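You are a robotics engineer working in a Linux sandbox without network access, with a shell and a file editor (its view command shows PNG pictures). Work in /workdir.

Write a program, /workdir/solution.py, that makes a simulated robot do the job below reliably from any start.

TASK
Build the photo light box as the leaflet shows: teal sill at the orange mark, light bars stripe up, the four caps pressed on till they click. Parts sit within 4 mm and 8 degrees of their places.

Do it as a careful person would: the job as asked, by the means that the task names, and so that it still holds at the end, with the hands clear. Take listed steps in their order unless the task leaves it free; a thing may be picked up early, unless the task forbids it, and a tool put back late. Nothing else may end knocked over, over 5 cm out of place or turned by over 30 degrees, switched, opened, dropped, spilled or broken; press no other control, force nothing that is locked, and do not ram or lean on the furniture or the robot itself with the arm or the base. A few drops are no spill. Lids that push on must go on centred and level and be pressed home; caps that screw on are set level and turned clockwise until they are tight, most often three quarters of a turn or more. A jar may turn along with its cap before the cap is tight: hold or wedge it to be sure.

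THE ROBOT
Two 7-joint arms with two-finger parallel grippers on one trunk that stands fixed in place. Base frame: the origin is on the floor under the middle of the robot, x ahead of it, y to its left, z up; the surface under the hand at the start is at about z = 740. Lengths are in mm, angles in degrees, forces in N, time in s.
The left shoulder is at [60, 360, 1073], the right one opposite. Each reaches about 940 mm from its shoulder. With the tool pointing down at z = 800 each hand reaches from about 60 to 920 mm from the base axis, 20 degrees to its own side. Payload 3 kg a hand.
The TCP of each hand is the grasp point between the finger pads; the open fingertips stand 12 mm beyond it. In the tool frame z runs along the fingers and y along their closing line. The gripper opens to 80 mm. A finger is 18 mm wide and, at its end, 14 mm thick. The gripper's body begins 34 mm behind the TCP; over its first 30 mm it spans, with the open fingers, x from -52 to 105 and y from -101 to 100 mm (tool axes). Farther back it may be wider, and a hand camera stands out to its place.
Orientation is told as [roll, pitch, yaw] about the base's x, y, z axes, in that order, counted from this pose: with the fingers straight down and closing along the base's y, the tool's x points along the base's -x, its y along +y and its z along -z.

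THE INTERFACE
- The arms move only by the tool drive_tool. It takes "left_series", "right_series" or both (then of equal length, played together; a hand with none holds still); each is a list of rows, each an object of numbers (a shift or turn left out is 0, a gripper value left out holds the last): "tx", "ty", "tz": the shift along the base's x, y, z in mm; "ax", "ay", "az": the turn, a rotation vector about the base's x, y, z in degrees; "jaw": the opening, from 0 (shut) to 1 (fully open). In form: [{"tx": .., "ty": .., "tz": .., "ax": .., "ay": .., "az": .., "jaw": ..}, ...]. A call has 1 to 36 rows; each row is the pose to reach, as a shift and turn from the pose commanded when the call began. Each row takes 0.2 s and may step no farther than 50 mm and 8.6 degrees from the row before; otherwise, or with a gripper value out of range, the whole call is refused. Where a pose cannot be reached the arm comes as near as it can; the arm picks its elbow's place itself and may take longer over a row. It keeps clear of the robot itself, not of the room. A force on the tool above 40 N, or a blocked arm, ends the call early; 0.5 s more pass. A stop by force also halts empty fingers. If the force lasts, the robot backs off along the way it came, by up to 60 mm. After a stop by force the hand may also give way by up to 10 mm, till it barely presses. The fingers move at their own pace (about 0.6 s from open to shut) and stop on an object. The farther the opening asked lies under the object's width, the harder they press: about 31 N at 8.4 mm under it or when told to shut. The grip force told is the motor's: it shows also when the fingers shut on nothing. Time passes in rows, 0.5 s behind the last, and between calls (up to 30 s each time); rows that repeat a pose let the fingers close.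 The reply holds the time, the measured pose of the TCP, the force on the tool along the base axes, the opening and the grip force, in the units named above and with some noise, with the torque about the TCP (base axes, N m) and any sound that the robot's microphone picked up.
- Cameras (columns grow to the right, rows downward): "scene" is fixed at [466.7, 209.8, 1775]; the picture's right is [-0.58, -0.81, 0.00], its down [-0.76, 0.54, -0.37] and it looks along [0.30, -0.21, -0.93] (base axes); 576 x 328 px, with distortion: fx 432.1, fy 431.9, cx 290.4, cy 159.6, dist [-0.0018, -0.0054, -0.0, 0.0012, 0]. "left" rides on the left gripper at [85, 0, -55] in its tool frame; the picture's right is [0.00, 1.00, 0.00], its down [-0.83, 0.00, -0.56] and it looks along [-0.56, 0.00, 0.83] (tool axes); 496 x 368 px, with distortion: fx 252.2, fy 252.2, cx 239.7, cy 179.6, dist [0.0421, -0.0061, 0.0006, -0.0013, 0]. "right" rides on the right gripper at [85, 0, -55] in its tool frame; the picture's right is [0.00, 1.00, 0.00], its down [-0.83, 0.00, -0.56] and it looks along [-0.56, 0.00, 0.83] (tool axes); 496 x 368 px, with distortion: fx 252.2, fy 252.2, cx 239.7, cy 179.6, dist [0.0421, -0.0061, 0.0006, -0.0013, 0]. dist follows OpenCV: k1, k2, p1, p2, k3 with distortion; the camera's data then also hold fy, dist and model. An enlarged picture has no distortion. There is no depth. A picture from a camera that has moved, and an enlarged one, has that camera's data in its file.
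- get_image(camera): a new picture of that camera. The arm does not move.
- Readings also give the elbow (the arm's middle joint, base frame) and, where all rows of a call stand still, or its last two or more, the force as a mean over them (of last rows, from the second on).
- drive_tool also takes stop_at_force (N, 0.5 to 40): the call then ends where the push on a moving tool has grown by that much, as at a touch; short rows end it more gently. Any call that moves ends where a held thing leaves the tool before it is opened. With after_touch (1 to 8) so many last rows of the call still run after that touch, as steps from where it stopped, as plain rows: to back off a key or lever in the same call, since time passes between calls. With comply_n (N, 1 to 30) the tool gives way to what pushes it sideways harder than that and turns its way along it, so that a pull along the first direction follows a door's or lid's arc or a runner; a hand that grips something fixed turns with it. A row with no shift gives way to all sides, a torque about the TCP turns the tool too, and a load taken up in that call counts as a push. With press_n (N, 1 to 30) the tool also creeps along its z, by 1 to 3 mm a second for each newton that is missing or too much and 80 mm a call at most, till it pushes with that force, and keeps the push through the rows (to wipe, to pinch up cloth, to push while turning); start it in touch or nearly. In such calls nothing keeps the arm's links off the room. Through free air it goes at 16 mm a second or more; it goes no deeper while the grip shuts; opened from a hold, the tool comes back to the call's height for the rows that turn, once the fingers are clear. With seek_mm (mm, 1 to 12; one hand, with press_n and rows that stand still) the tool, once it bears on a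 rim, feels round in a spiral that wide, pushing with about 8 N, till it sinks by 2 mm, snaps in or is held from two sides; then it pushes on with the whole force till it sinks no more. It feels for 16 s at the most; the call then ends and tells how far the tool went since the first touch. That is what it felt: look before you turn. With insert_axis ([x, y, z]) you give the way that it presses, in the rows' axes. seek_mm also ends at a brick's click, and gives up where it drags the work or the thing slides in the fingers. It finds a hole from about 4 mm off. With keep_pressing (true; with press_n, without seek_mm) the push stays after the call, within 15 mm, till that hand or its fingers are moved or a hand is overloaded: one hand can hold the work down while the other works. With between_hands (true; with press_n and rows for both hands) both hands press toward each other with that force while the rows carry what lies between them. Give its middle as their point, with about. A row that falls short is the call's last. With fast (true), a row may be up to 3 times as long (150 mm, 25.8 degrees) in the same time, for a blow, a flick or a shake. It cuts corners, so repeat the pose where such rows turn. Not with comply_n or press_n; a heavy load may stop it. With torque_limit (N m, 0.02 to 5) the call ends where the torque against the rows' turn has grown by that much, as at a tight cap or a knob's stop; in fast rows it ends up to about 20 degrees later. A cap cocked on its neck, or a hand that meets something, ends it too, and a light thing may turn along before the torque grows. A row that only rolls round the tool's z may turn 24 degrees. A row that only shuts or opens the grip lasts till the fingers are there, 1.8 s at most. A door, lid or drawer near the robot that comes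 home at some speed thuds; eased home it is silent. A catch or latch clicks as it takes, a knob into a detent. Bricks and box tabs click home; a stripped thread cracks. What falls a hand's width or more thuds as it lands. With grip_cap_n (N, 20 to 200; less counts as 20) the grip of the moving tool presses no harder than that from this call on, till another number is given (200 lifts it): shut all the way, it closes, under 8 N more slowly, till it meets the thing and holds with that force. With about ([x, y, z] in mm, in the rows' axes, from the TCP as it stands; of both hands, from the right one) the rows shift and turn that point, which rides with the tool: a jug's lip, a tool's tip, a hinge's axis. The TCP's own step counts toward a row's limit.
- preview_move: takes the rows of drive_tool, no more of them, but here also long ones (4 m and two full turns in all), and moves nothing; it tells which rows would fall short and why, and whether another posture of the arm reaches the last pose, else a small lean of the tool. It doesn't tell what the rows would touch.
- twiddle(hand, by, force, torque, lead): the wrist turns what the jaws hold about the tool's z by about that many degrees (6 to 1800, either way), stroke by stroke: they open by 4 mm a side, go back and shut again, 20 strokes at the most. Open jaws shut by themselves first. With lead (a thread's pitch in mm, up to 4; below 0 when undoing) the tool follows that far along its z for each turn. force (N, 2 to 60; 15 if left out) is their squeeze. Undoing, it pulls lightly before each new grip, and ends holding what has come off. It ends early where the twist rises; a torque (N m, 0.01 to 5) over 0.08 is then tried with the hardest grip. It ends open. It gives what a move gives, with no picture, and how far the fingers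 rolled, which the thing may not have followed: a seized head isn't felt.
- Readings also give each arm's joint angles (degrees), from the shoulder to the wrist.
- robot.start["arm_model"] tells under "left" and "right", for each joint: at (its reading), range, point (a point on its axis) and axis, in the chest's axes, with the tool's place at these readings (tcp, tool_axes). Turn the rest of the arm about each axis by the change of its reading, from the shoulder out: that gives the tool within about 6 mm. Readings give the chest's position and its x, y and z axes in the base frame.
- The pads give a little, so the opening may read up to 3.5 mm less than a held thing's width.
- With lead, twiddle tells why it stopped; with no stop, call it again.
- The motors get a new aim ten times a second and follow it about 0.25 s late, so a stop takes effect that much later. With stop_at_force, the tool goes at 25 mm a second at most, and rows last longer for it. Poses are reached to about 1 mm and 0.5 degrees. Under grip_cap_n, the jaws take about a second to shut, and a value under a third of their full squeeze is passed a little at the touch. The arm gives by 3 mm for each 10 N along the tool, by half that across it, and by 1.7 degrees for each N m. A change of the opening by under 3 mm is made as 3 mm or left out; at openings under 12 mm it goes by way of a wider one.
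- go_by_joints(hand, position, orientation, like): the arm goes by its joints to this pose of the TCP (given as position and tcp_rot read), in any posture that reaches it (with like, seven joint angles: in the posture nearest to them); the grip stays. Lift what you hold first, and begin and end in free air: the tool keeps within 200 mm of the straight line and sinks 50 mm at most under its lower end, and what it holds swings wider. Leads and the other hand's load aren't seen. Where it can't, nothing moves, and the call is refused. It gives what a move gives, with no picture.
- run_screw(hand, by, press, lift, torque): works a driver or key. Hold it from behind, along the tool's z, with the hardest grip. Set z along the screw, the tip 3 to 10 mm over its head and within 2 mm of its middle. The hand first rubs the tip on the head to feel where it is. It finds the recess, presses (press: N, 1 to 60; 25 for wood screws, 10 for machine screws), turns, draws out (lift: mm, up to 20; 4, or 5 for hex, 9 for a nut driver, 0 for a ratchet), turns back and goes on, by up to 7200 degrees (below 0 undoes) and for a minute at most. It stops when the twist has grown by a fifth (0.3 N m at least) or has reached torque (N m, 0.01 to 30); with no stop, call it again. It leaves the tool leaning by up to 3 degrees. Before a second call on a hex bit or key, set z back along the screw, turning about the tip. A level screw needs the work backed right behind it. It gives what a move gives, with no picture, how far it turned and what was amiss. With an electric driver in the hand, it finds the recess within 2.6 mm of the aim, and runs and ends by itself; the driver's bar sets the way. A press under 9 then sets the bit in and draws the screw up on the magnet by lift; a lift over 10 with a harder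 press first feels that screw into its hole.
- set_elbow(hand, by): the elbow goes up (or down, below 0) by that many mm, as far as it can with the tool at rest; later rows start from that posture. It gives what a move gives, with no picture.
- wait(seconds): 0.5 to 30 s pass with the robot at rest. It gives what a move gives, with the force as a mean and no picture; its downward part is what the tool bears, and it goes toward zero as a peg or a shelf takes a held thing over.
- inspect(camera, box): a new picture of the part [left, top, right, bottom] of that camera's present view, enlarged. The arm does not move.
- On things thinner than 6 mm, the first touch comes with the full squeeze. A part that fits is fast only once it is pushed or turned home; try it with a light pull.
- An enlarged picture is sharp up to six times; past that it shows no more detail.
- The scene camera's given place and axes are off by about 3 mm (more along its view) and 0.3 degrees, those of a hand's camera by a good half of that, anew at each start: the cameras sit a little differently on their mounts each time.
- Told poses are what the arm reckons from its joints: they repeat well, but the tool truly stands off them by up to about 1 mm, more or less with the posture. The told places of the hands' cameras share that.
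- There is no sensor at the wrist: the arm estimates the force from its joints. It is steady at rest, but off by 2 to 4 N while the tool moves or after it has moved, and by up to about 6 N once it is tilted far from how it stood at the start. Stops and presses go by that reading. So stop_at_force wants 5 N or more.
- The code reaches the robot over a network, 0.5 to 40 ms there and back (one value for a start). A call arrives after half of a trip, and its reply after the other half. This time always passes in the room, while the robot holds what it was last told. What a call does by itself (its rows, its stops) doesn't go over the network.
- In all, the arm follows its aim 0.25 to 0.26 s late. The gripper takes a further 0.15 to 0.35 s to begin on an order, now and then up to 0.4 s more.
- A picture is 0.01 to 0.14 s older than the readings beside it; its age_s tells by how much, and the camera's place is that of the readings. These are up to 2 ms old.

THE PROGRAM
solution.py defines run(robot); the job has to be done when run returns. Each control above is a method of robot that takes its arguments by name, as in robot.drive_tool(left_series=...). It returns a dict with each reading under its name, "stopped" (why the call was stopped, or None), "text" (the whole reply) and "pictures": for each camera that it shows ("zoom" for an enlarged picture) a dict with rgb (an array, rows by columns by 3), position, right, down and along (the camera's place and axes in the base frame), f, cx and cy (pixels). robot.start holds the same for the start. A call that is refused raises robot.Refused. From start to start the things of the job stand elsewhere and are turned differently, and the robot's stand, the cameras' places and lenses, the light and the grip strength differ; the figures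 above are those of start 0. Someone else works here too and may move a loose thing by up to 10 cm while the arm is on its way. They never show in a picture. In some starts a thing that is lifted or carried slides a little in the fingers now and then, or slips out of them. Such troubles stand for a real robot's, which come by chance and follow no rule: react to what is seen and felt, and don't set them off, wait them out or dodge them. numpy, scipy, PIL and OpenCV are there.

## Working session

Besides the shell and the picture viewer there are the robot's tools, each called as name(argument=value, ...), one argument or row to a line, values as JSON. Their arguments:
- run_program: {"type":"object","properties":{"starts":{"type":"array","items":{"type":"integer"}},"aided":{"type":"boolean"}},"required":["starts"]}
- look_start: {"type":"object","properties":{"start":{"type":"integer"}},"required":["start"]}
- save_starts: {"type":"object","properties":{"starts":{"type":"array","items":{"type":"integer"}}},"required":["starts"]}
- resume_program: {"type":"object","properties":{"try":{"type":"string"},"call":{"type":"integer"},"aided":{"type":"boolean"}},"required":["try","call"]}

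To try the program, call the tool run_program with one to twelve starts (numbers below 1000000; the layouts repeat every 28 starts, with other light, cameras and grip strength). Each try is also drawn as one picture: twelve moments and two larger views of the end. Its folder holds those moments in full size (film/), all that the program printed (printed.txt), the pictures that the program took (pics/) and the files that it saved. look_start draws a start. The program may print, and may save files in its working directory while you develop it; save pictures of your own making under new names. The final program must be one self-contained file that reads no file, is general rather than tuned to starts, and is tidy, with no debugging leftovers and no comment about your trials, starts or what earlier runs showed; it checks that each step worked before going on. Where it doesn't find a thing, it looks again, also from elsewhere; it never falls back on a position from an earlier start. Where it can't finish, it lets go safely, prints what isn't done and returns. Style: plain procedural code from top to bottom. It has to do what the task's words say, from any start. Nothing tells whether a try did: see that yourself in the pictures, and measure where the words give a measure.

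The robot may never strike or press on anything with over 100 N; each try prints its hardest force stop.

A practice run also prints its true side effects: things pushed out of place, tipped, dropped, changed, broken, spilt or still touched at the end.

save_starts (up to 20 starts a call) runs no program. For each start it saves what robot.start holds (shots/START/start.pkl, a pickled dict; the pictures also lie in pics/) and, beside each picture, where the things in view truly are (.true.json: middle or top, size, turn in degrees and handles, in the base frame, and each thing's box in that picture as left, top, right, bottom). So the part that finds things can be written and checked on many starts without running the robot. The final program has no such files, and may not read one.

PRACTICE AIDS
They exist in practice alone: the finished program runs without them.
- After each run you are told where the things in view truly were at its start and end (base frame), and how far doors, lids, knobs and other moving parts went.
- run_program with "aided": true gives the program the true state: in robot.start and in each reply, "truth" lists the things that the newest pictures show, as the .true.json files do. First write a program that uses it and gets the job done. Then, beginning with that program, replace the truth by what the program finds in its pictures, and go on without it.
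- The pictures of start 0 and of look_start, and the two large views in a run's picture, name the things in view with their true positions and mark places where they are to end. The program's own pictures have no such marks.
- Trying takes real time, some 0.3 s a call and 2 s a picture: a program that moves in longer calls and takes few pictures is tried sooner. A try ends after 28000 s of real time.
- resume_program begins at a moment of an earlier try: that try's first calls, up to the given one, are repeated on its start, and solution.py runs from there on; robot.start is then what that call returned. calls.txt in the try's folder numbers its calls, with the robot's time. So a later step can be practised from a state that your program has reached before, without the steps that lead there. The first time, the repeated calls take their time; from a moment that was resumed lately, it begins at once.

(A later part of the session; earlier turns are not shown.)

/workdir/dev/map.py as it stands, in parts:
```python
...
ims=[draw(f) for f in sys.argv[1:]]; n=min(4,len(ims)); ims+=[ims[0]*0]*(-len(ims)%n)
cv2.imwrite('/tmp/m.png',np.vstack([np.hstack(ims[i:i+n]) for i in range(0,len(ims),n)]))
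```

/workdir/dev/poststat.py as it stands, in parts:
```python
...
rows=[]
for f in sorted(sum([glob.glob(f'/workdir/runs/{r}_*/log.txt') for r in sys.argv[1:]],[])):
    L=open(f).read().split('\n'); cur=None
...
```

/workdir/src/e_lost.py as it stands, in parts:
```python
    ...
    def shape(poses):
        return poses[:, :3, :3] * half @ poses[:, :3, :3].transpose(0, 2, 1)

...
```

run_program(
  starts=[3012,3013,3014,3015,3016,3017,3018,3019,3020,3021,3022,3023],
)

```text
start 3012: the program ran to its end; ended at 949 s after 779 calls; force stops 0; side effects: none; picture: runs/079_start3012/film.png
truly, at the start (base frame, mm): light box base middle [744.0, -142.0, 762.0], turned -100.0 degrees; show plinth middle [703.0, 56.0, 759.0], turned -97.0 degrees; grooved post middle [850.0, 26.0, 827.0], turned -97.0 degrees; grooved post middle [855.0, -298.0, 827.0], turned -90.0 degrees; grooved post middle [781.0, 35.0, 827.0], turned -97.0 degrees; grooved post middle [785.0, -298.0, 827.0], turned -90.0 degrees; backdrop panel middle [872.0, 192.0, 800.0], turned -97.0 degrees; diffuser panel middle [817.0, 198.0, 800.0], turned -97.0 degrees; diffuser panel middle [763.0, 205.0, 800.0], turned -97.0 degrees; front sill middle [711.0, 211.0, 762.0], turned -97.0 degrees; side rail middle [661.0, 196.0, 760.0], turned -97.0 degrees; light bar middle [647.0, -410.0, 761.0], turned -90.0 degrees; side rail middle [609.0, 202.0, 760.0], turned -97.0 degrees; light bar middle [595.0, -410.0, 761.0], turned -90.0 degrees; diffuser roof middle [812.0, -455.0, 761.0], turned -90.0 degrees; corner cap middle [746.0, -321.0, 755.0], turned -61.0 degrees
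truly, at the end (base frame, mm): light box base middle [653.0, -97.0, 762.0], turned -104.0 degrees; show plinth middle [654.0, -97.0, 783.0], turned -139.0 degrees; grooved post middle [563.0, -152.0, 825.0], turned -104.0 degrees; grooved post middle [709.0, -187.0, 825.0], turned -104.0 degrees; grooved post middle [599.0, -6.0, 825.0], turned -104.0 degrees; grooved post middle [744.0, -42.0, 825.0], turned -14.0 degrees; backdrop panel middle [726.0, -115.0, 824.0], turned -103.0 degrees; diffuser panel middle [636.0, -170.0, 824.0], turned -13.0 degrees; diffuser panel middle [672.0, -24.0, 824.0], turned -14.0 degrees; front sill middle [581.0, -79.0, 786.0], turned -104.0 degrees; side rail middle [636.0, -170.0, 882.0], turned -13.0 degrees; light bar middle [580.0, -79.0, 891.0], turned 76.0 degrees; side rail middle [672.0, -24.0, 882.0], turned -14.0 degrees; light bar middle [726.0, -115.0, 891.0], turned 76.0 degrees; diffuser roof middle [654.0, -96.0, 894.0], turned -103.0 degrees; corner cap middle [563.0, -152.0, 903.0], turned -40.0 degrees
774 The light box is built.

start 3013: the program ran to its end; ended at 1001 s after 830 calls; force stops 0; side effects: none; picture: runs/079_start3013/film.png
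truly, at the start (base frame, mm): light box base middle [672.0, -95.0, 762.0], turned 99.0 degrees; show plinth middle [568.0, 94.0, 758.0], turned 155.0 degrees; grooved post middle [852.0, 74.0, 827.0], turned -92.0 degrees; grooved post middle [848.0, -265.0, 827.0], turned -87.0 degrees; grooved post middle [782.0, 76.0, 827.0], turned -92.0 degrees; grooved post middle [778.0, -269.0, 827.0], turned -87.0 degrees; backdrop panel middle [860.0, 241.0, 800.0], turned -92.0 degrees; diffuser panel middle [805.0, 242.0, 800.0], turned -92.0 degrees; diffuser panel middle [750.0, 244.0, 800.0], turned -92.0 degrees; front sill middle [698.0, 246.0, 762.0], turned -92.0 degrees; side rail middle [649.0, 226.0, 760.0], turned -92.0 degrees; light bar middle [647.0, -388.0, 761.0], turned -87.0 degrees; side rail middle [597.0, 228.0, 760.0], turned -92.0 degrees; light bar middle [595.0, -391.0, 761.0], turned -87.0 degrees; diffuser roof middle [804.0, -469.0, 758.0], turned -85.0 degrees; corner cap middle [696.0, -285.0, 755.0], turned -87.0 degrees
truly, at the end (base frame, mm): light box base middle [658.0, -76.0, 762.0], turned 100.0 degrees; show plinth middle [658.0, -76.0, 783.0], turned 166.0 degrees; grooved post middle [571.0, -15.0, 826.0], turned -170.0 degrees; grooved post middle [597.0, -163.0, 825.0], turned -169.0 degrees; grooved post middle [745.0, -137.0, 825.0], turned -80.0 degrees; backdrop panel middle [584.0, -89.0, 824.0], turned -80.0 degrees; diffuser panel middle [671.0, -149.0, 824.0], turned 10.0 degrees; diffuser panel middle [646.0, -2.0, 824.0], turned 10.0 degrees; front sill middle [731.0, -63.0, 786.0], turned -80.0 degrees; side rail middle [645.0, -2.0, 882.0], turned 10.0 degrees; light bar middle [584.0, -89.0, 891.0], turned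 100.0 degrees; side rail middle [671.0, -149.0, 882.0], turned 10.0 degrees; light bar middle [731.0, -63.0, 891.0], turned 100.0 degrees; diffuser roof middle [658.0, -76.0, 894.0], turned -80.0 degrees; corner cap middle [572.0, -15.0, 903.0], turned -10.0 degrees; corner cap middle [597.0, -163.0, 903.0], turned -30.0 degrees
211 Trying again: the post did not go in.
712 Trying again: the cap is not where it was.
826 The light box is built.

start 3014: the program ran to its end; ended at 1068 s after 869 calls; force stops 0; side effects: none; picture: runs/079_start3014/film.png
truly, at the start (base frame, mm): light box base middle [740.0, 8.0, 762.0], turned -87.0 degrees; show plinth middle [748.0, 177.0, 759.0], turned -90.0 degrees; grooved post middle [898.0, 165.0, 827.0], turned -90.0 degrees; grooved post middle [886.0, -158.0, 827.0], turned -85.0 degrees; grooved post middle [828.0, 165.0, 827.0], turned -90.0 degrees; grooved post middle [816.0, -164.0, 827.0], turned -85.0 degrees; backdrop panel middle [899.0, 332.0, 800.0], turned -90.0 degrees; diffuser panel middle [844.0, 332.0, 800.0], turned -90.0 degrees; diffuser panel middle [789.0, 332.0, 800.0], turned -90.0 degrees; front sill middle [737.0, 332.0, 762.0], turned -90.0 degrees; side rail middle [689.0, 310.0, 760.0], turned -90.0 degrees; light bar middle [688.0, -286.0, 761.0], turned -85.0 degrees; side rail middle [637.0, 310.0, 760.0], turned -90.0 degrees; light bar middle [636.0, -291.0, 761.0], turned -85.0 degrees; diffuser roof middle [858.0, -384.0, 758.0], turned 102.0 degrees; corner cap middle [775.0, -177.0, 755.0], turned -101.0 degrees
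truly, at the end (base frame, mm): light box base middle [679.0, 15.0, 762.0], turned -85.0 degrees; show plinth middle [679.0, 14.0, 783.0], turned -46.0 degrees; grooved post middle [598.0, 83.0, 826.0], turned -85.0 degrees; grooved post middle [611.0, -67.0, 826.0], turned -85.0 degrees; grooved post middle [761.0, -54.0, 825.0], turned -85.0 degrees; backdrop panel middle [755.0, 21.0, 824.0], turned -85.0 degrees; diffuser panel middle [674.0, 89.0, 824.0], turned 5.0 degrees; diffuser panel middle [687.0, -60.0, 824.0], turned 5.0 degrees; front sill middle [605.0, 8.0, 786.0], turned -85.0 degrees; side rail middle [673.0, 89.0, 882.0], turned 5.0 degrees; light bar middle [605.0, 8.0, 891.0], turned -85.0 degrees; side rail middle [686.0, -61.0, 882.0], turned 5.0 degrees; light bar middle [754.0, 21.0, 891.0], turned -85.0 degrees; diffuser roof middle [680.0, 15.0, 894.0], turned 95.0 degrees; corner cap middle [599.0, 83.0, 903.0], turned -70.0 degrees; corner cap middle [747.0, 96.0, 903.0], turned -10.0 degrees
477 Trying again: the rail slipped out of the fingers.
865 The light box is built.

start 3015: the program ran to its end; ended at 923 s after 782 calls; force stops 0; side effects: none; picture: runs/079_start3015/film.png
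truly, at the start (base frame, mm): light box base middle [707.0, -42.0, 762.0], turned -95.0 degrees; show plinth middle [714.0, 172.0, 759.0], turned 91.0 degrees; grooved post middle [855.0, 118.0, 827.0], turned -90.0 degrees; grooved post middle [857.0, -205.0, 827.0], turned -90.0 degrees; grooved post middle [785.0, 118.0, 827.0], turned -90.0 degrees; grooved post middle [787.0, -205.0, 827.0], turned -90.0 degrees; backdrop panel middle [857.0, 285.0, 800.0], turned -90.0 degrees; diffuser panel middle [802.0, 285.0, 800.0], turned -90.0 degrees; diffuser panel middle [747.0, 285.0, 800.0], turned -90.0 degrees; front sill middle [695.0, 285.0, 762.0], turned -90.0 degrees; side rail middle [647.0, 264.0, 760.0], turned -90.0 degrees; light bar middle [649.0, -317.0, 761.0], turned -90.0 degrees; side rail middle [595.0, 264.0, 760.0], turned -90.0 degrees; light bar middle [597.0, -317.0, 761.0], turned -90.0 degrees; diffuser roof middle [818.0, -433.0, 758.0], turned -75.0 degrees; corner cap middle [749.0, -234.0, 755.0], turned 60.0 degrees
truly, at the end (base frame, mm): light box base middle [658.0, -27.0, 762.0], turned -97.0 degrees; show plinth middle [658.0, -27.0, 783.0], turned 147.0 degrees; grooved post middle [574.0, -91.0, 826.0], turned -97.0 degrees; grooved post middle [594.0, 57.0, 825.0], turned -7.0 degrees; grooved post middle [743.0, 38.0, 826.0], turned -98.0 degrees; grooved post middle [723.0, -111.0, 826.0], turned -98.0 degrees; backdrop panel middle [733.0, -36.0, 824.0], turned -97.0 degrees; diffuser panel middle [649.0, -101.0, 824.0], turned -7.0 degrees; diffuser panel middle [669.0, 48.0, 824.0], turned -8.0 degrees; front sill middle [584.0, -16.0, 786.0], turned -97.0 degrees; side rail middle [649.0, -101.0, 882.0],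 turned -7.0 degrees; light bar middle [584.0, -17.0, 891.0], turned -97.0 degrees; side rail middle [668.0, 48.0, 882.0], turned -7.0 degrees; light bar middle [732.0, -36.0, 891.0], turned -98.0 degrees; diffuser roof middle [658.0, -26.0, 894.0], turned 83.0 degrees; corner cap middle [575.0, -91.0, 903.0], turned 89.0 degrees
778 The light box is built.

start 3016: the program ran to its end; ended at 1569 s after 1230 calls; force stops 0; side effects: none; picture: runs/079_start3016/film.png
truly, at the start (base frame, mm): light box base middle [666.0, -46.0, 762.0], turned 6.0 degrees; show plinth middle [699.0, 139.0, 759.0], turned -90.0 degrees; grooved post middle [849.0, 127.0, 827.0], turned -90.0 degrees; grooved post middle [855.0, -198.0, 827.0], turned -90.0 degrees; grooved post middle [779.0, 127.0, 827.0], turned -90.0 degrees; grooved post middle [785.0, -198.0, 827.0], turned -90.0 degrees; backdrop panel middle [852.0, 294.0, 800.0], turned -90.0 degrees; diffuser panel middle [797.0, 294.0, 800.0], turned -90.0 degrees; diffuser panel middle [742.0, 294.0, 800.0], turned -90.0 degrees; front sill middle [690.0, 294.0, 762.0], turned -90.0 degrees; side rail middle [642.0, 274.0, 760.0], turned -90.0 degrees; light bar middle [647.0, -310.0, 761.0], turned -90.0 degrees; side rail middle [590.0, 274.0, 760.0], turned -90.0 degrees; light bar middle [595.0, -310.0, 761.0], turned -90.0 degrees; diffuser roof middle [818.0, -402.0, 758.0], turned -85.0 degrees; corner cap middle [702.0, -210.0, 755.0], turned -90.0 degrees
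truly, at the end (base frame, mm): light box base middle [657.0, -19.0, 762.0], turned 6.0 degrees; grooved post middle [575.0, 49.0, 826.0], turned -84.0 degrees; grooved post middle [724.0, 63.0, 825.0], turned -84.0 degrees; grooved post middle [739.0, -86.0, 825.0], turned -84.0 degrees; backdrop panel middle [650.0, 56.0, 824.0], turned 6.0 degrees; diffuser panel middle [732.0, -12.0, 824.0], turned -84.0 degrees; front sill middle [665.0, -93.0, 786.0], turned 6.0 degrees; side rail middle [582.0, -26.0, 882.0], turned 96.0 degrees; light bar middle [649.0, 56.0, 891.0], turned -174.0 degrees; side rail middle [732.0, -12.0, 882.0], turned -84.0 degrees; light bar middle [664.0, -93.0, 891.0], turned -175.0 degrees; diffuser roof middle [658.0, -19.0, 894.0], turned 6.0 degrees; corner cap middle [575.0, 49.0, 903.0], turned -143.0 degrees; corner cap middle [739.0, -86.0, 903.0], turned 66.0 degrees; corner cap middle [724.0, 63.0, 903.0], turned 9.0 degrees; corner cap middle [589.0, -101.0, 903.0], turned 131.0 degrees
111 Trying again: the plinth is not where it was.
448 Trying again: the diffuser did not go in.
477 Trying again: the diffuser slipped out of the fingers.
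577 Trying again: the diffuser did not go in.
704 Trying again: the rail slipped out of the fingers.
805 Trying again: the rail slipped out of the fingers.
1226 The light box is built.

start 3017: the program ran to its end; ended at 1008 s after 816 calls; force stops 0; side effects: none; picture: runs/079_start3017/film.png
truly, at the start (base frame, mm): light box base middle [720.0, -133.0, 762.0], turned 1.0 degrees; show plinth middle [724.0, 30.0, 759.0], turned -126.0 degrees; grooved post middle [855.0, 34.0, 827.0], turned -87.0 degrees; grooved post middle [855.0, -298.0, 827.0], turned -90.0 degrees; grooved post middle [785.0, 31.0, 827.0], turned -87.0 degrees; grooved post middle [785.0, -298.0, 827.0], turned -90.0 degrees; backdrop panel middle [847.0, 201.0, 800.0], turned -87.0 degrees; diffuser panel middle [792.0, 198.0, 800.0], turned -87.0 degrees; diffuser panel middle [738.0, 195.0, 800.0], turned -87.0 degrees; front sill middle [686.0, 192.0, 762.0], turned -87.0 degrees; side rail middle [639.0, 169.0, 760.0], turned -87.0 degrees; light bar middle [647.0, -410.0, 761.0], turned -90.0 degrees; side rail middle [587.0, 166.0, 760.0], turned -87.0 degrees; light bar middle [595.0, -410.0, 761.0], turned -90.0 degrees; diffuser roof middle [812.0, -455.0, 761.0], turned -90.0 degrees; corner cap middle [702.0, -310.0, 755.0], turned -90.0 degrees
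truly, at the end (base frame, mm): light box base middle [646.0, -120.0, 762.0], turned 6.0 degrees; show plinth middle [646.0, -121.0, 783.0], turned 57.0 degrees; grooved post middle [564.0, -53.0, 825.0], turned -174.0 degrees; grooved post middle [713.0, -38.0, 825.0], turned -84.0 degrees; grooved post middle [579.0, -202.0, 825.0], turned -174.0 degrees; grooved post middle [728.0, -187.0, 825.0], turned -84.0 degrees; backdrop panel middle [639.0, -45.0, 824.0], turned 6.0 degrees; diffuser panel middle [721.0, -113.0, 824.0], turned -84.0 degrees; diffuser panel middle [572.0, -128.0, 824.0], turned -84.0 degrees; front sill middle [653.0, -195.0, 786.0], turned -174.0 degrees; side rail middle [572.0, -128.0, 882.0], turned -84.0 degrees; light bar middle [639.0, -45.0, 891.0], turned 6.0 degrees; side rail middle [721.0, -112.0, 882.0], turned -84.0 degrees; light bar middle [653.0, -194.0, 891.0], turned 6.0 degrees; diffuser roof middle [646.0, -120.0, 894.0], turned 5.0 degrees; corner cap middle [579.0, -202.0, 903.0], turned -73.0 degrees
735 Trying again: the roof is not where it was.
812 The light box is built.

start 3018: the program ran to its end; ended at 926 s after 761 calls; force stops 0; side effects: none; picture: runs/079_start3018/film.png
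truly, at the start (base frame, mm): light box base middle [727.0, 15.0, 762.0], turned -91.0 degrees; show plinth middle [692.0, 218.0, 759.0], turned -95.0 degrees; grooved post middle [840.0, 193.0, 827.0], turned -95.0 degrees; grooved post middle [853.0, -153.0, 827.0], turned -87.0 degrees; grooved post middle [771.0, 199.0, 827.0], turned -95.0 degrees; grooved post middle [783.0, -156.0, 827.0], turned -87.0 degrees; backdrop panel middle [857.0, 360.0, 800.0], turned -95.0 degrees; diffuser panel middle [802.0, 364.0, 800.0], turned -95.0 degrees; diffuser panel middle [747.0, 369.0, 800.0], turned -95.0 degrees; front sill middle [695.0, 374.0, 762.0], turned -95.0 degrees; side rail middle [646.0, 357.0, 760.0], turned -95.0 degrees; light bar middle [651.0, -275.0, 761.0], turned -87.0 degrees; side rail middle [594.0, 361.0, 760.0], turned -95.0 degrees; light bar middle [599.0, -278.0, 761.0], turned -87.0 degrees; diffuser roof middle [818.0, -312.0, 761.0], turned -87.0 degrees; corner cap middle [700.0, -173.0, 755.0], turned -87.0 degrees
truly, at the end (base frame, mm): light box base middle [653.0, 1.0, 762.0], turned -86.0 degrees; show plinth middle [653.0, 1.0, 783.0], turned -126.0 degrees; grooved post middle [583.0, -79.0, 825.0], turned -86.0 degrees; grooved post middle [574.0, 71.0, 825.0], turned -86.0 degrees; grooved post middle [733.0, -69.0, 825.0], turned -86.0 degrees; backdrop panel middle [728.0, 5.0, 824.0], turned 94.0 degrees; diffuser panel middle [649.0, 76.0, 824.0], turned -176.0 degrees; diffuser panel middle [659.0, -74.0, 824.0], turned -176.0 degrees; front sill middle [579.0, -3.0, 786.0], turned 94.0 degrees; side rail middle [649.0, 77.0, 882.0], turned -176.0 degrees; light bar middle [578.0, -3.0, 891.0], turned -86.0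 degrees; side rail middle [658.0, -74.0, 882.0], turned -176.0 degrees; light bar middle [728.0, 6.0, 891.0], turned -86.0 degrees; diffuser roof middle [653.0, 1.0, 894.0], turned -86.0 degrees; corner cap middle [583.0, -79.0, 903.0], turned -97.0 degrees; corner cap middle [574.0, 71.0, 903.0], turned 73.0 degrees
757 The light box is built.

start 3019: the program ran to its end; ended at 925 s after 769 calls; force stops 0; side effects: none; picture: runs/079_start3019/film.png
truly, at the start (base frame, mm): light box base middle [747.0, -143.0, 762.0], turned 82.0 degrees; show plinth middle [678.0, 55.0, 759.0], turned -56.0 degrees; grooved post middle [849.0, 30.0, 827.0], turned -98.0 degrees; grooved post middle [855.0, -298.0, 827.0], turned -90.0 degrees; grooved post middle [779.0, 40.0, 827.0], turned -98.0 degrees; grooved post middle [785.0, -298.0, 827.0], turned -90.0 degrees; backdrop panel middle [874.0, 195.0, 800.0], turned -98.0 degrees; diffuser panel middle [820.0, 203.0, 800.0], turned -98.0 degrees; diffuser panel middle [765.0, 210.0, 800.0], turned -98.0 degrees; front sill middle [714.0, 218.0, 762.0], turned -98.0 degrees; side rail middle [663.0, 204.0, 760.0], turned -98.0 degrees; light bar middle [647.0, -410.0, 761.0], turned -90.0 degrees; side rail middle [612.0, 211.0, 760.0], turned -98.0 degrees; light bar middle [595.0, -410.0, 761.0], turned -90.0 degrees; diffuser roof middle [812.0, -455.0, 761.0], turned -90.0 degrees; corner cap middle [702.0, -336.0, 755.0], turned -39.0 degrees
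truly, at the end (base frame, mm): light box base middle [643.0, -86.0, 762.0], turned 74.0 degrees; show plinth middle [643.0, -85.0, 783.0], turned -76.0 degrees; grooved post middle [550.0, -137.0, 826.0], turned -106.0 degrees; grooved post middle [694.0, -178.0, 826.0], turned -106.0 degrees; grooved post middle [592.0, 7.0, 825.0], turned -106.0 degrees; backdrop panel middle [571.0, -65.0, 824.0], turned -106.0 degrees; diffuser panel middle [622.0, -158.0, 824.0], turned -16.0 degrees; diffuser panel middle [664.0, -13.0, 824.0], turned -16.0 degrees; front sill middle [715.0, -107.0, 786.0], turned 74.0 degrees; side rail middle [622.0, -157.0, 882.0], turned -16.0 degrees; light bar middle [571.0, -65.0, 891.0], turned 74.0 degrees; side rail middle [664.0, -14.0, 882.0], turned -16.0 degrees; light bar middle [714.0, -106.0, 891.0], turned 74.0 degrees; diffuser roof middle [642.0, -85.0, 894.0], turned -106.0 degrees; corner cap middle [550.0, -137.0, 903.0], turned -11.0 degrees; corner cap middle [592.0, 7.0, 903.0], turned -2.0 degrees
764 The light box is built.

start 3020: the program ran to its end; ended at 915 s after 767 calls; force stops 0; side effects: none; picture: runs/079_start3020/film.png
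truly, at the start (base frame, mm): light box base middle [682.0, -36.0, 762.0], turned -91.0 degrees; show plinth middle [620.0, 155.0, 759.0], turned -58.0 degrees; grooved post middle [855.0, 129.0, 827.0], turned -95.0 degrees; grooved post middle [836.0, -200.0, 827.0], turned -87.0 degrees; grooved post middle [785.0, 134.0, 827.0], turned -95.0 degrees; grooved post middle [766.0, -204.0, 827.0], turned -87.0 degrees; backdrop panel middle [870.0, 295.0, 800.0], turned -95.0 degrees; diffuser panel middle [815.0, 299.0, 800.0], turned -95.0 degrees; diffuser panel middle [761.0, 304.0, 800.0], turned -95.0 degrees; front sill middle [709.0, 308.0, 762.0], turned -95.0 degrees; side rail middle [659.0, 291.0, 760.0], turned -95.0 degrees; light bar middle [634.0, -323.0, 761.0], turned -87.0 degrees; side rail middle [607.0, 295.0, 760.0], turned -95.0 degrees; light bar middle [582.0, -325.0, 761.0], turned -87.0 degrees; diffuser roof middle [801.0, -359.0, 761.0], turned -87.0 degrees; corner cap middle [684.0, -220.0, 755.0], turned -87.0 degrees
truly, at the end (base frame, mm): light box base middle [643.0, -13.0, 762.0], turned -95.0 degrees; show plinth middle [644.0, -13.0, 783.0], turned -80.0 degrees; grooved post middle [562.0, -81.0, 826.0], turned -95.0 degrees; grooved post middle [575.0, 68.0, 826.0], turned -95.0 degrees; grooved post middle [725.0, 55.0, 826.0], turned -95.0 degrees; grooved post middle [711.0, -94.0, 825.0], turned -95.0 degrees; backdrop panel middle [718.0, -20.0, 824.0], turned -95.0 degrees; diffuser panel middle [637.0, -88.0, 824.0], turned -5.0 degrees; diffuser panel middle [650.0, 61.0, 824.0], turned -5.0 degrees; front sill middle [569.0, -6.0, 786.0], turned -95.0 degrees; side rail middle [637.0, -88.0, 882.0], turned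 -5.0 degrees; light bar middle [569.0, -7.0, 891.0], turned -95.0 degrees; side rail middle [650.0, 61.0, 882.0], turned -5.0 degrees; light bar middle [718.0, -20.0, 891.0], turned -95.0 degrees; diffuser roof middle [643.0, -13.0, 894.0], turned -95.0 degrees; corner cap middle [575.0, 68.0, 903.0], turned -53.0 degrees
763 The light box is built.

start 3021: the program ran to its end; ended at 1084 s after 860 calls; force stops 0; side effects: none; picture: runs/079_start3021/film.png
truly, at the start (base frame, mm): light box base middle [715.0, -50.0, 762.0], turned 5.0 degrees; show plinth middle [692.0, 160.0, 759.0], turned 46.0 degrees; grooved post middle [840.0, 140.0, 827.0], turned -98.0 degrees; grooved post middle [855.0, -198.0, 827.0], turned -90.0 degrees; grooved post middle [771.0, 150.0, 827.0], turned -98.0 degrees; grooved post middle [785.0, -198.0, 827.0], turned -90.0 degrees; backdrop panel middle [865.0, 305.0, 800.0], turned -98.0 degrees; diffuser panel middle [811.0, 313.0, 800.0], turned -98.0 degrees; diffuser panel middle [757.0, 320.0, 800.0], turned -98.0 degrees; front sill middle [705.0, 327.0, 762.0], turned -98.0 degrees; side rail middle [654.0, 313.0, 760.0], turned -98.0 degrees; light bar middle [647.0, -310.0, 761.0], turned -90.0 degrees; side rail middle [603.0, 320.0, 760.0], turned -98.0 degrees; light bar middle [595.0, -310.0, 761.0], turned -90.0 degrees; diffuser roof middle [812.0, -355.0, 761.0], turned -90.0 degrees; corner cap middle [696.0, -196.0, 755.0], turned 81.0 degrees
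truly, at the end (base frame, mm): light box base middle [650.0, -8.0, 762.0], turned 5.0 degrees; show plinth middle [650.0, -9.0, 783.0], turned 24.0 degrees; grooved post middle [568.0, 60.0, 826.0], turned -85.0 degrees; grooved post middle [582.0, -90.0, 826.0], turned -85.0 degrees; grooved post middle [718.0, 73.0, 826.0], turned -85.0 degrees; grooved post middle [731.0, -77.0, 825.0], turned -85.0 degrees; backdrop panel middle [644.0, 66.0, 824.0], turned -175.0 degrees; diffuser panel middle [725.0, -2.0, 824.0], turned 95.0 degrees; front sill middle [657.0, -83.0, 786.0], turned -175.0 degrees; side rail middle [576.0, -15.0, 882.0], turned 95.0 degrees; light bar middle [643.0, 66.0, 891.0], turned -175.0 degrees; side rail middle [724.0, -2.0, 882.0], turned 95.0 degrees; light bar middle [656.0, -83.0, 891.0], turned -175.0 degrees; diffuser roof middle [650.0, -9.0, 894.0], turned 5.0 degrees; corner cap middle [582.0, -90.0, 903.0], turned 112.0 degrees; corner cap middle [568.0, 60.0, 903.0], turned -100.0 degrees
420 Trying again: the sill slipped out of the fingers.
856 The light box is built.

start 3022: the program ran to its end; ended at 949 s after 749 calls; force stops 0; side effects: none; picture: runs/079_start3022/film.png
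truly, at the start (base frame, mm): light box base middle [719.0, -140.0, 762.0], turned 173.0 degrees; show plinth middle [634.0, 33.0, 759.0], turned 118.0 degrees; grooved post middle [874.0, 35.0, 827.0], turned -90.0 degrees; grooved post middle [862.0, -307.0, 827.0], turned -93.0 degrees; grooved post middle [804.0, 34.0, 827.0], turned -90.0 degrees; grooved post middle [792.0, -303.0, 827.0], turned -93.0 degrees; backdrop panel middle [875.0, 202.0, 800.0], turned -90.0 degrees; diffuser panel middle [820.0, 201.0, 800.0], turned -90.0 degrees; diffuser panel middle [765.0, 201.0, 800.0], turned -90.0 degrees; front sill middle [713.0, 201.0, 762.0], turned -90.0 degrees; side rail middle [665.0, 179.0, 760.0], turned -90.0 degrees; light bar middle [648.0, -407.0, 761.0], turned -93.0 degrees; side rail middle [613.0, 179.0, 760.0], turned -90.0 degrees; light bar middle [596.0, -404.0, 761.0], turned -93.0 degrees; diffuser roof middle [814.0, -513.0, 761.0], turned 67.0 degrees; corner cap middle [704.0, -332.0, 755.0], turned -56.0 degrees
truly, at the end (base frame, mm): light box base middle [665.0, -119.0, 762.0], turned 171.0 degrees; grooved post middle [603.0, -33.0, 825.0], turned -99.0 degrees; grooved post middle [751.0, -57.0, 825.0], turned -99.0 degrees; grooved post middle [579.0, -181.0, 825.0], turned -99.0 degrees; grooved post middle [727.0, -205.0, 825.0], turned -99.0 degrees; backdrop panel middle [653.0, -193.0, 824.0], turned -9.0 degrees; diffuser panel middle [820.0, 233.0, 800.0], turned -89.0 degrees; diffuser panel middle [763.0, 201.0, 800.0], turned -90.0 degrees; front sill middle [714.0, 201.0, 762.0], turned -90.0 degrees; side rail middle [666.0, 179.0, 760.0], turned -90.0 degrees; light bar middle [648.0, -407.0, 761.0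], turned -93.0 degrees; side rail middle [614.0, 179.0, 760.0], turned -90.0 degrees; light bar middle [596.0, -404.0, 761.0], turned -93.0 degrees; diffuser roof middle [814.0, -513.0, 761.0], turned 67.0 degrees; corner cap middle [704.0, -332.0, 755.0], turned -56.0 degrees; corner cap middle [787.0, -385.0, 755.0], turned 98.0 degrees
349 Trying again: the diffuser did not go in.
398 Trying again: the diffuser did not go in.
432 Trying again: the diffuser did not go in.
466 Trying again: the diffuser did not go in.
499 Trying again: the diffuser did not go in.
532 Trying again: the diffuser did not go in.
566 Trying again: the diffuser did not go in.
606 Trying again: the diffuser did not go in.
641 Trying again: the diffuser did not go in.
675 Trying again: the diffuser did not go in.
708 Trying again: the diffuser did not go in.
740 Trying again: the diffuser did not go in.
740 Stopped, as the diffuser did not go in. Not yet in place: diffuser, sill, rail, bar, cap, roof.

start 3023: the program ran to its end; ended at 914 s after 761 calls; force stops 0; side effects: none; picture: runs/079_start3023/film.png
truly, at the start (base frame, mm): light box base middle [750.0, -33.0, 762.0], turned -95.0 degrees; show plinth middle [697.0, 174.0, 759.0], turned -100.0 degrees; grooved post middle [843.0, 135.0, 827.0], turned -100.0 degrees; grooved post middle [855.0, -198.0, 827.0], turned -90.0 degrees; grooved post middle [774.0, 148.0, 827.0], turned -100.0 degrees; grooved post middle [785.0, -198.0, 827.0], turned -90.0 degrees; backdrop panel middle [875.0, 299.0, 800.0], turned -100.0 degrees; diffuser panel middle [821.0, 309.0, 800.0], turned -100.0 degrees; diffuser panel middle [767.0, 319.0, 800.0], turned -100.0 degrees; front sill middle [715.0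, 328.0, 762.0], turned -100.0 degrees; side rail middle [664.0, 316.0, 760.0], turned -100.0 degrees; light bar middle [647.0, -310.0, 761.0], turned -90.0 degrees; side rail middle [613.0, 326.0, 760.0], turned -100.0 degrees; light bar middle [595.0, -310.0, 761.0], turned -90.0 degrees; diffuser roof middle [812.0, -355.0, 761.0], turned -90.0 degrees; corner cap middle [662.0, -197.0, 755.0], turned -2.0 degrees
truly, at the end (base frame, mm): light box base middle [649.0, -4.0, 762.0], turned -98.0 degrees; show plinth middle [648.0, -4.0, 783.0], turned -131.0 degrees; grooved post middle [564.0, -67.0, 825.0], turned -98.0 degrees; grooved post middle [586.0, 81.0, 825.0], turned -8.0 degrees; grooved post middle [734.0, 59.0, 825.0], turned -98.0 degrees; backdrop panel middle [723.0, -15.0, 824.0], turned 82.0 degrees; diffuser panel middle [638.0, -78.0, 824.0], turned 172.0 degrees; diffuser panel middle [661.0, 70.0, 824.0], turned 172.0 degrees; front sill middle [575.0, 6.0, 786.0], turned 82.0 degrees; side rail middle [638.0, -79.0, 882.0], turned 172.0 degrees; light bar middle [574.0, 6.0, 891.0], turned -98.0 degrees; side rail middle [660.0, 70.0, 882.0], turned 171.0 degrees; light bar middle [723.0, -16.0, 891.0], turned -98.0 degrees; diffuser roof middle [648.0, -4.0, 894.0], turned -98.0 degrees; corner cap middle [564.0, -67.0, 903.0], turned 10.0 degrees; corner cap middle [586.0, 81.0, 903.0], turned -128.0 degrees
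757 The light box is built.
```

```bash
cd /workdir && awk '/checkpoint backdrop/{n++} n>=1' runs/079_start3022/log.txt | head -64 | cut -c1-175; grep -E "MISS|lowered|STOP" runs/079_start3022/log.txt | tail -30 | cut -c1-110
```

```text
== checkpoint backdrop call 307 t 345.4
PLAN diffuser left 14.7 -40 [ 0.  0. 99.] 0 0
  fit120 measure sup 0.94 at [823.87 201.64 748.66] d [-1.03  5.88  0.28] [ 3.75 -0.2  -0.14]
  fit121 measure sup 0.94 at [823.85 201.62 748.59] d [ 0.02 -0.02 -0.08] [-0.07  0.   -0.02]
  fit122 measure sup 0.93 at [823.89 201.56 748.6 ] d [ 0.08  0.01 -0.06] [-0.02 -0.01 -0.03]
  fit123 measure_in_hand sup 0.96 at [824.17 201.94 778.67] d [0.28 0.09 0.02] [-0.11 -0.05  0.31]
  fit124 measure_in_hand sup 0.96 at [824.18 202.43 778.5 ] d [ 0.17 -0.03  1.86] [-0.09  0.    0.3 ]
  fit125 measure_in_hand sup 0.54 at [824.48 202.04 773.08] d [-0.14 -0.35  2.41] [-0.1   0.05  0.26]
  fit126 measure sup 0.79 at [751.17 -56.26 747.07] d [ 0.24 -0.5   0.87] [0.15 0.06 0.14]
  fit127 measure sup 0.82 at [ 726.59 -204.81  747.08] d [ 0.47 -0.17  0.08] [-0.08 -0.04 -0.  ]
  fit128 follow_slide sup 0.36 at [ 726.18 -168.09  933.97] d [ 0.    0.5  -0.01] [ -0.   -25.24   0.  ]
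   MISS 336
  STOP 341 stopped in row 23 (left hand): the force on the tool changed by as much as was asked
  fit129 measure sup 0.83 at [793.1   72.75 748.41] d [1.25 0.45 0.02] [0.37 0.   0.22]
  fit130 measure_in_hand sup 0.82 at [793.42  72.06 778.39] d [0.29 0.12 0.08] [-0.26 -0.03  0.28]
  fit131 measure_in_hand sup 0.46 at [793.25  71.93 772.38] d [-0.04  0.08 -3.91] [-0.2   0.06  0.32]
  fit132 measure_in_hand sup 0.44 at [793.61  71.84 770.1 ] d [-0.39  0.29 -0.19] [-0.26  0.07  0.42]
PRINT Trying again: the diffuser did not go in.
  fit133 measure sup 0.87 at [751.2  -56.39 746.63] d [ 0.11 -0.42 -0.44] [0.14 0.02 0.09]
  fit134 measure sup 0.86 at [ 726.3  -205.57  746.75] d [ 0.08 -0.97 -0.34] [ 0.08  0.11 -0.2 ]
  fit135 follow_slide sup 0.51 at [ 734.54 -119.15  925.2 ] d [0.  0.1 0. ] [-0.    4.68  0.  ]
   lowered [-68.93   0.23 109.1   70.07   0.18 109.27] [2.3, 1.3, 0.0]
   lowered [-69.18  -0.11  90.6   69.82  -0.17  90.77] [1.1, -0.8, -1.0]
  fit136 follow_slide sup 0.00 at [ 738.88 -131.7   863.37] d [-0.  0.  0.] [0. 0. 0.]
  fit137 follow_slide sup 0.29 at [ 731.82 -180.99  877.71] d [ 0.    1.06 -0.01] [ -0.   -30.56   0.  ]
   MISS 381
  STOP 386 stopped in row 23 (left hand): the force on the tool changed by as much as was asked
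  fit138 measure sup 0.52 at [819.23  73.31 748.23] d [27.39  0.76 -0.16] [ 0.25 -0.01  0.05]
  fit139 measure sup 0.40 at [856.12  73.4  748.17] d [36.89  0.48 -0.22] [ 0.15 -0.01 -0.06]
  fit140 measure_in_hand sup 0.56 at [820.34  73.2  777.98] d [-0.08 -0.4  -0.02] [-0.07 -0.01 -0.42]
  fit141 measure_in_hand sup 0.46 at [819.84  73.09 767.87] d [-0.21 -0.38 -8.12] [-0.01 -0.   -0.48]
  fit142 measure_in_hand sup 0.46 at [819.75  73.08 767.81] d [-0.17 -0.37 -2.17] [-0.01 -0.04 -0.48]
PRINT Trying again: the diffuser did not go in.
  fit143 measure sup 0.90 at [751.05 -56.13 747.3 ] d [-0.26  0.51  0.67] [-0.12 -0.03  0.2 ]
  fit144 measure sup 0.70 at [ 726.52 -204.97  747.13] d [-0.    0.77  0.39] [-0.06 -0.05  0.16]
  fit145 follow_slide sup 0.41 at [ 731.76 -133.68  925.68] d [-0.   -0.49  0.02] [ 0.  -3.6  0. ]
  STOP 418 stopped in row 11 (left hand): the force on the tool changed by as much as was asked
   lowered [-69.9    0.68 130.42  69.1   -0.38 129.66] [2.5, 0.2, 0.0]
   MISS 419
  STOP 424 stopped in row 19 (left hand): the force on the tool changed by as much as was asked
  fit146 measure sup 0.40 at [826.64  72.03 748.23] d [34.78 -0.59 -0.15] [-0.13 -0.   -0.25]
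  fit147 measure_in_hand sup 0.58 at [792.39  72.77 778.09] d [-0.34 -0.41 -0.01] [-0.01  0.01 -0.46]
  fit148 measure_in_hand sup 0.47 at [791.32  72.57 763.27] d [ -0.18  -0.43 -12.81] [ 0.07 -0.13 -0.45]
  fit149 measure_in_hand sup 0.48 at [791.37  72.58 763.77] d [-0.17 -0.43 -6.32] [ 0.08 -0.1  -0.45]
PRINT Trying again: the diffuser did not go in.
  fit150 measure sup 0.82 at [751.38 -56.42 746.7 ] d [ 0.23 -0.35 -0.6 ] [ 0.05 -0.07 -0.04]
  fit151 measure sup 0.81 at [ 726.52 -205.43  746.68] d [ 0.17 -0.42 -0.45] [-0.01  0.04 -0.07]
  fit152 follow_slide sup 0.40 at [ 735.44 -128.6   920.4 ] d [-0.04  0.    0.13] [0. 0. 0.]
  fit153 follow_slide sup 0.31 at [ 735.42 -128.69  918.63] d [ 0.04  0.   -0.14] [-0. -0. -0.]
  fit154 follow_slide sup 0.35 at [ 727.89 -173.25  935.8 ] d [-0.   -0.37  0.  ] [  0.   -27.24  -0.  ]
  STOP 452 stopped in row 11 (left hand): the force on the tool changed by as much as was asked
   lowered [-69.2    0.57 130.04  69.79  -0.2  130.54] [1.3, 0.0, -2.1]
   MISS 453
  STOP 458 stopped in row 20 (left hand): the force on the tool changed by as much as was asked
  fit155 measure sup 0.45 at [804.26  72.09 748.25] d [12.4  -0.32 -0.13] [ 0.3  -0.01 -0.09]
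  fit156 measure_in_hand sup 0.56 at [792.73  72.36 778.09] d [-0.27 -0.43 -0.01] [ 0.06 -0.   -0.43]
  fit157 measure_in_hand sup 0.46 at [792.07  72.32 768.56] d [-0.22 -0.36 -7.52] [ 0.03 -0.   -0.49]
  fit158 measure_in_hand sup 0.46 at [791.99  72.32 768.51] d [-0.19 -0.38 -1.57] [ 0.03 -0.03 -0.49]
PRINT Trying again: the diffuser did not go in.
  fit159 measure sup 0.88 at [751.31 -56.15 747.12] d [0.03 0.18 0.42] [ 0.04  0.07 -0.06]
  fit160 measure sup 0.83 at [ 726.62 -204.84  747.4 ] d [-0.12  0.82  0.72] [-0.11 -0.05 -0.12]
  fit161 follow_slide sup 0.34 at [ 735.42 -129.32  921.14] d [-0.17 -0.    0.46] [0. 0. 0.]
  fit162 follow_slide sup 0.42 at [ 733.48 -138.9   925.71] d [-0.   -0.38 -0.01] [ 0.   -5.59 -0.  ]
  STOP 485 stopped in row 11 (left hand): the force on the tool changed by as much as was asked
  STOP 491 stopped in row 19 (left hand): the force on the tool changed by as much as was asked
  STOP 518 stopped in row 11 (left hand): the force on the tool changed by as much as was asked
   lowered [-70.11  -0.28 130.19  68.88   0.06 129.25] [2.4, 0.3, -2.9]
   MISS 519
  STOP 524 stopped in row 19 (left hand): the force on the tool changed by as much as was asked
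  STOP 552 stopped in row 10 (left hand): the force on the tool changed by as much as was asked
   lowered [-69.07  -0.54 132.47  69.93  -1.06 132.21] [1.0, 0.8, -1.8]
   MISS 553
  STOP 558 stopped in row 23 (left hand): the force on the tool changed by as much as was asked
  STOP 588 stopped in row 10 (left hand): the force on the tool changed by as much as was asked
   lowered [-69.67  -0.83 133.14  69.33  -0.19 133.15] [1.6, 0.1, -1.8]
   MISS 589
  STOP 594 stopped in row 23 (left hand): the force on the tool changed by as much as was asked
  STOP 627 stopped in row 11 (left hand): the force on the tool changed by as much as was asked
   lowered [-70.08   0.71 129.55  68.92   0.1  128.6 ] [1.7, 0.2, -2.2]
   MISS 628
  STOP 633 stopped in row 19 (left hand): the force on the tool changed by as much as was asked
  STOP 661 stopped in row 11 (left hand): the force on the tool changed by as much as was asked
   lowered [-69.5   -0.06 130.12  69.5   -0.04 130.41] [1.4, 0.1, -2.1]
   MISS 662
  STOP 667 stopped in row 19 (left hand): the force on the tool changed by as much as was asked
  STOP 694 stopped in row 11 (left hand): the force on the tool changed by as much as was asked
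   lowered [-69.63   0.21 130.73  69.37   0.44 130.73] [0.9, 0.4, -0.5]
   MISS 695
  STOP 700 stopped in row 19 (left hand): the force on the tool changed by as much as was asked
  STOP 726 stopped in row 11 (left hand): the force on the tool changed by as much as was asked
   lowered [-69.15   0.73 131.41  69.85   0.24 130.48] [0.9, -0.4, -1.8]
   MISS 727
  STOP 732 stopped in row 22 (left hand): the force on the tool changed by as much as was asked
  STOP 743 stopped in row 20 (left hand): the force on the tool changed by as much as was asked
```

```bash
cd /workdir && python3 - <<'E'
import cv2,numpy as np
d='runs/079_start3022/'
ims=[]
for n in (123,128,135,136,137,138,139,140):
    a=cv2.imread(d+f'fit{n:03d}.jpg')
    for k in range(a.shape[1]//496):
        b=a[:,k*496:(k+1)*496].copy(); cv2.putText(b,str(n),(4,16),0,0.6,(0,0,255),2); ims.append(b)
n=4; ims+=[ims[0]*0]*(-len(ims)%n)
cv2.imwrite('/tmp/m.png',np.vstack([np.hstack(ims[i:i+n]) for i in range(0,len(ims),n)]))
E
```

```text
Traceback (most recent call last):
  File "<stdin>", line 9, in <module>
ValueError: all the input array dimensions except for the concatenation axis must match exactly, but along dimension 0, the array at index 0 has size 368 and the array at index 2 has size 369
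```

View /tmp/m.png

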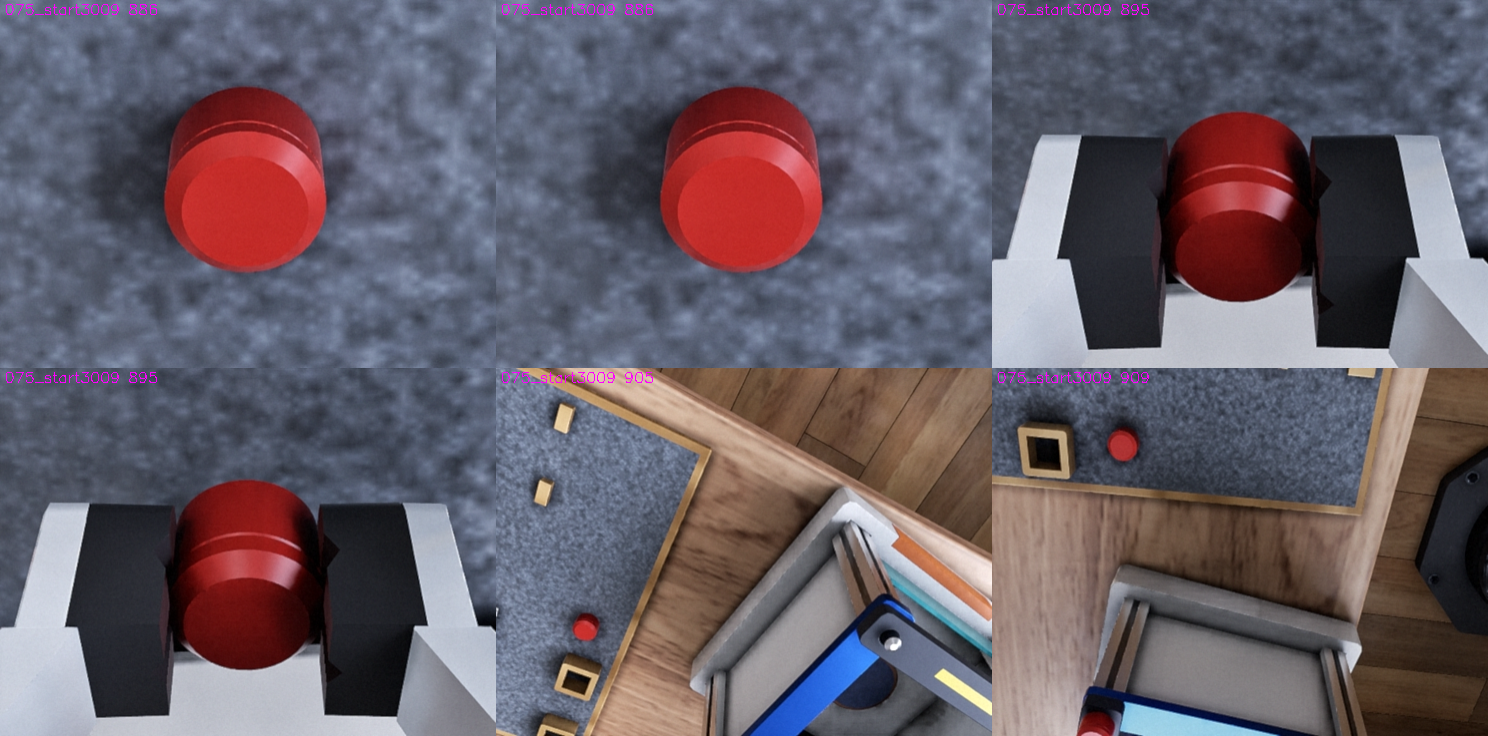

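```bash
cd /workdir && cat > dev/fits.py <<'E'
import cv2,numpy as np,sys
d='/workdir/runs/'+sys.argv[1]+'/'
ims=[]
for n in map(int,sys.argv[2:]):
    a=cv2.imread(d+f'fit{n:03d}.jpg'); m=round(a.shape[1]/496); a=cv2.resize(a,(496*m,368))
    for k in range(m):
        b=a[:,k*496:(k+1)*496].copy(); cv2.putText(b,str(n),(4,16),0,0.6,(0,0,255),2); ims.append(b)
n=4; ims+=[ims[0]*0]*(-len(ims)%n)
cv2.imwrite('/tmp/m.png',np.vstack([np.hstack(ims[i:i+n]) for i in range(0,len(ims),n)]))
E
python3 dev/fits.py 079_start3022 123 128 135 136 137 138 139 140 145 152
```

```text
(no output)
```

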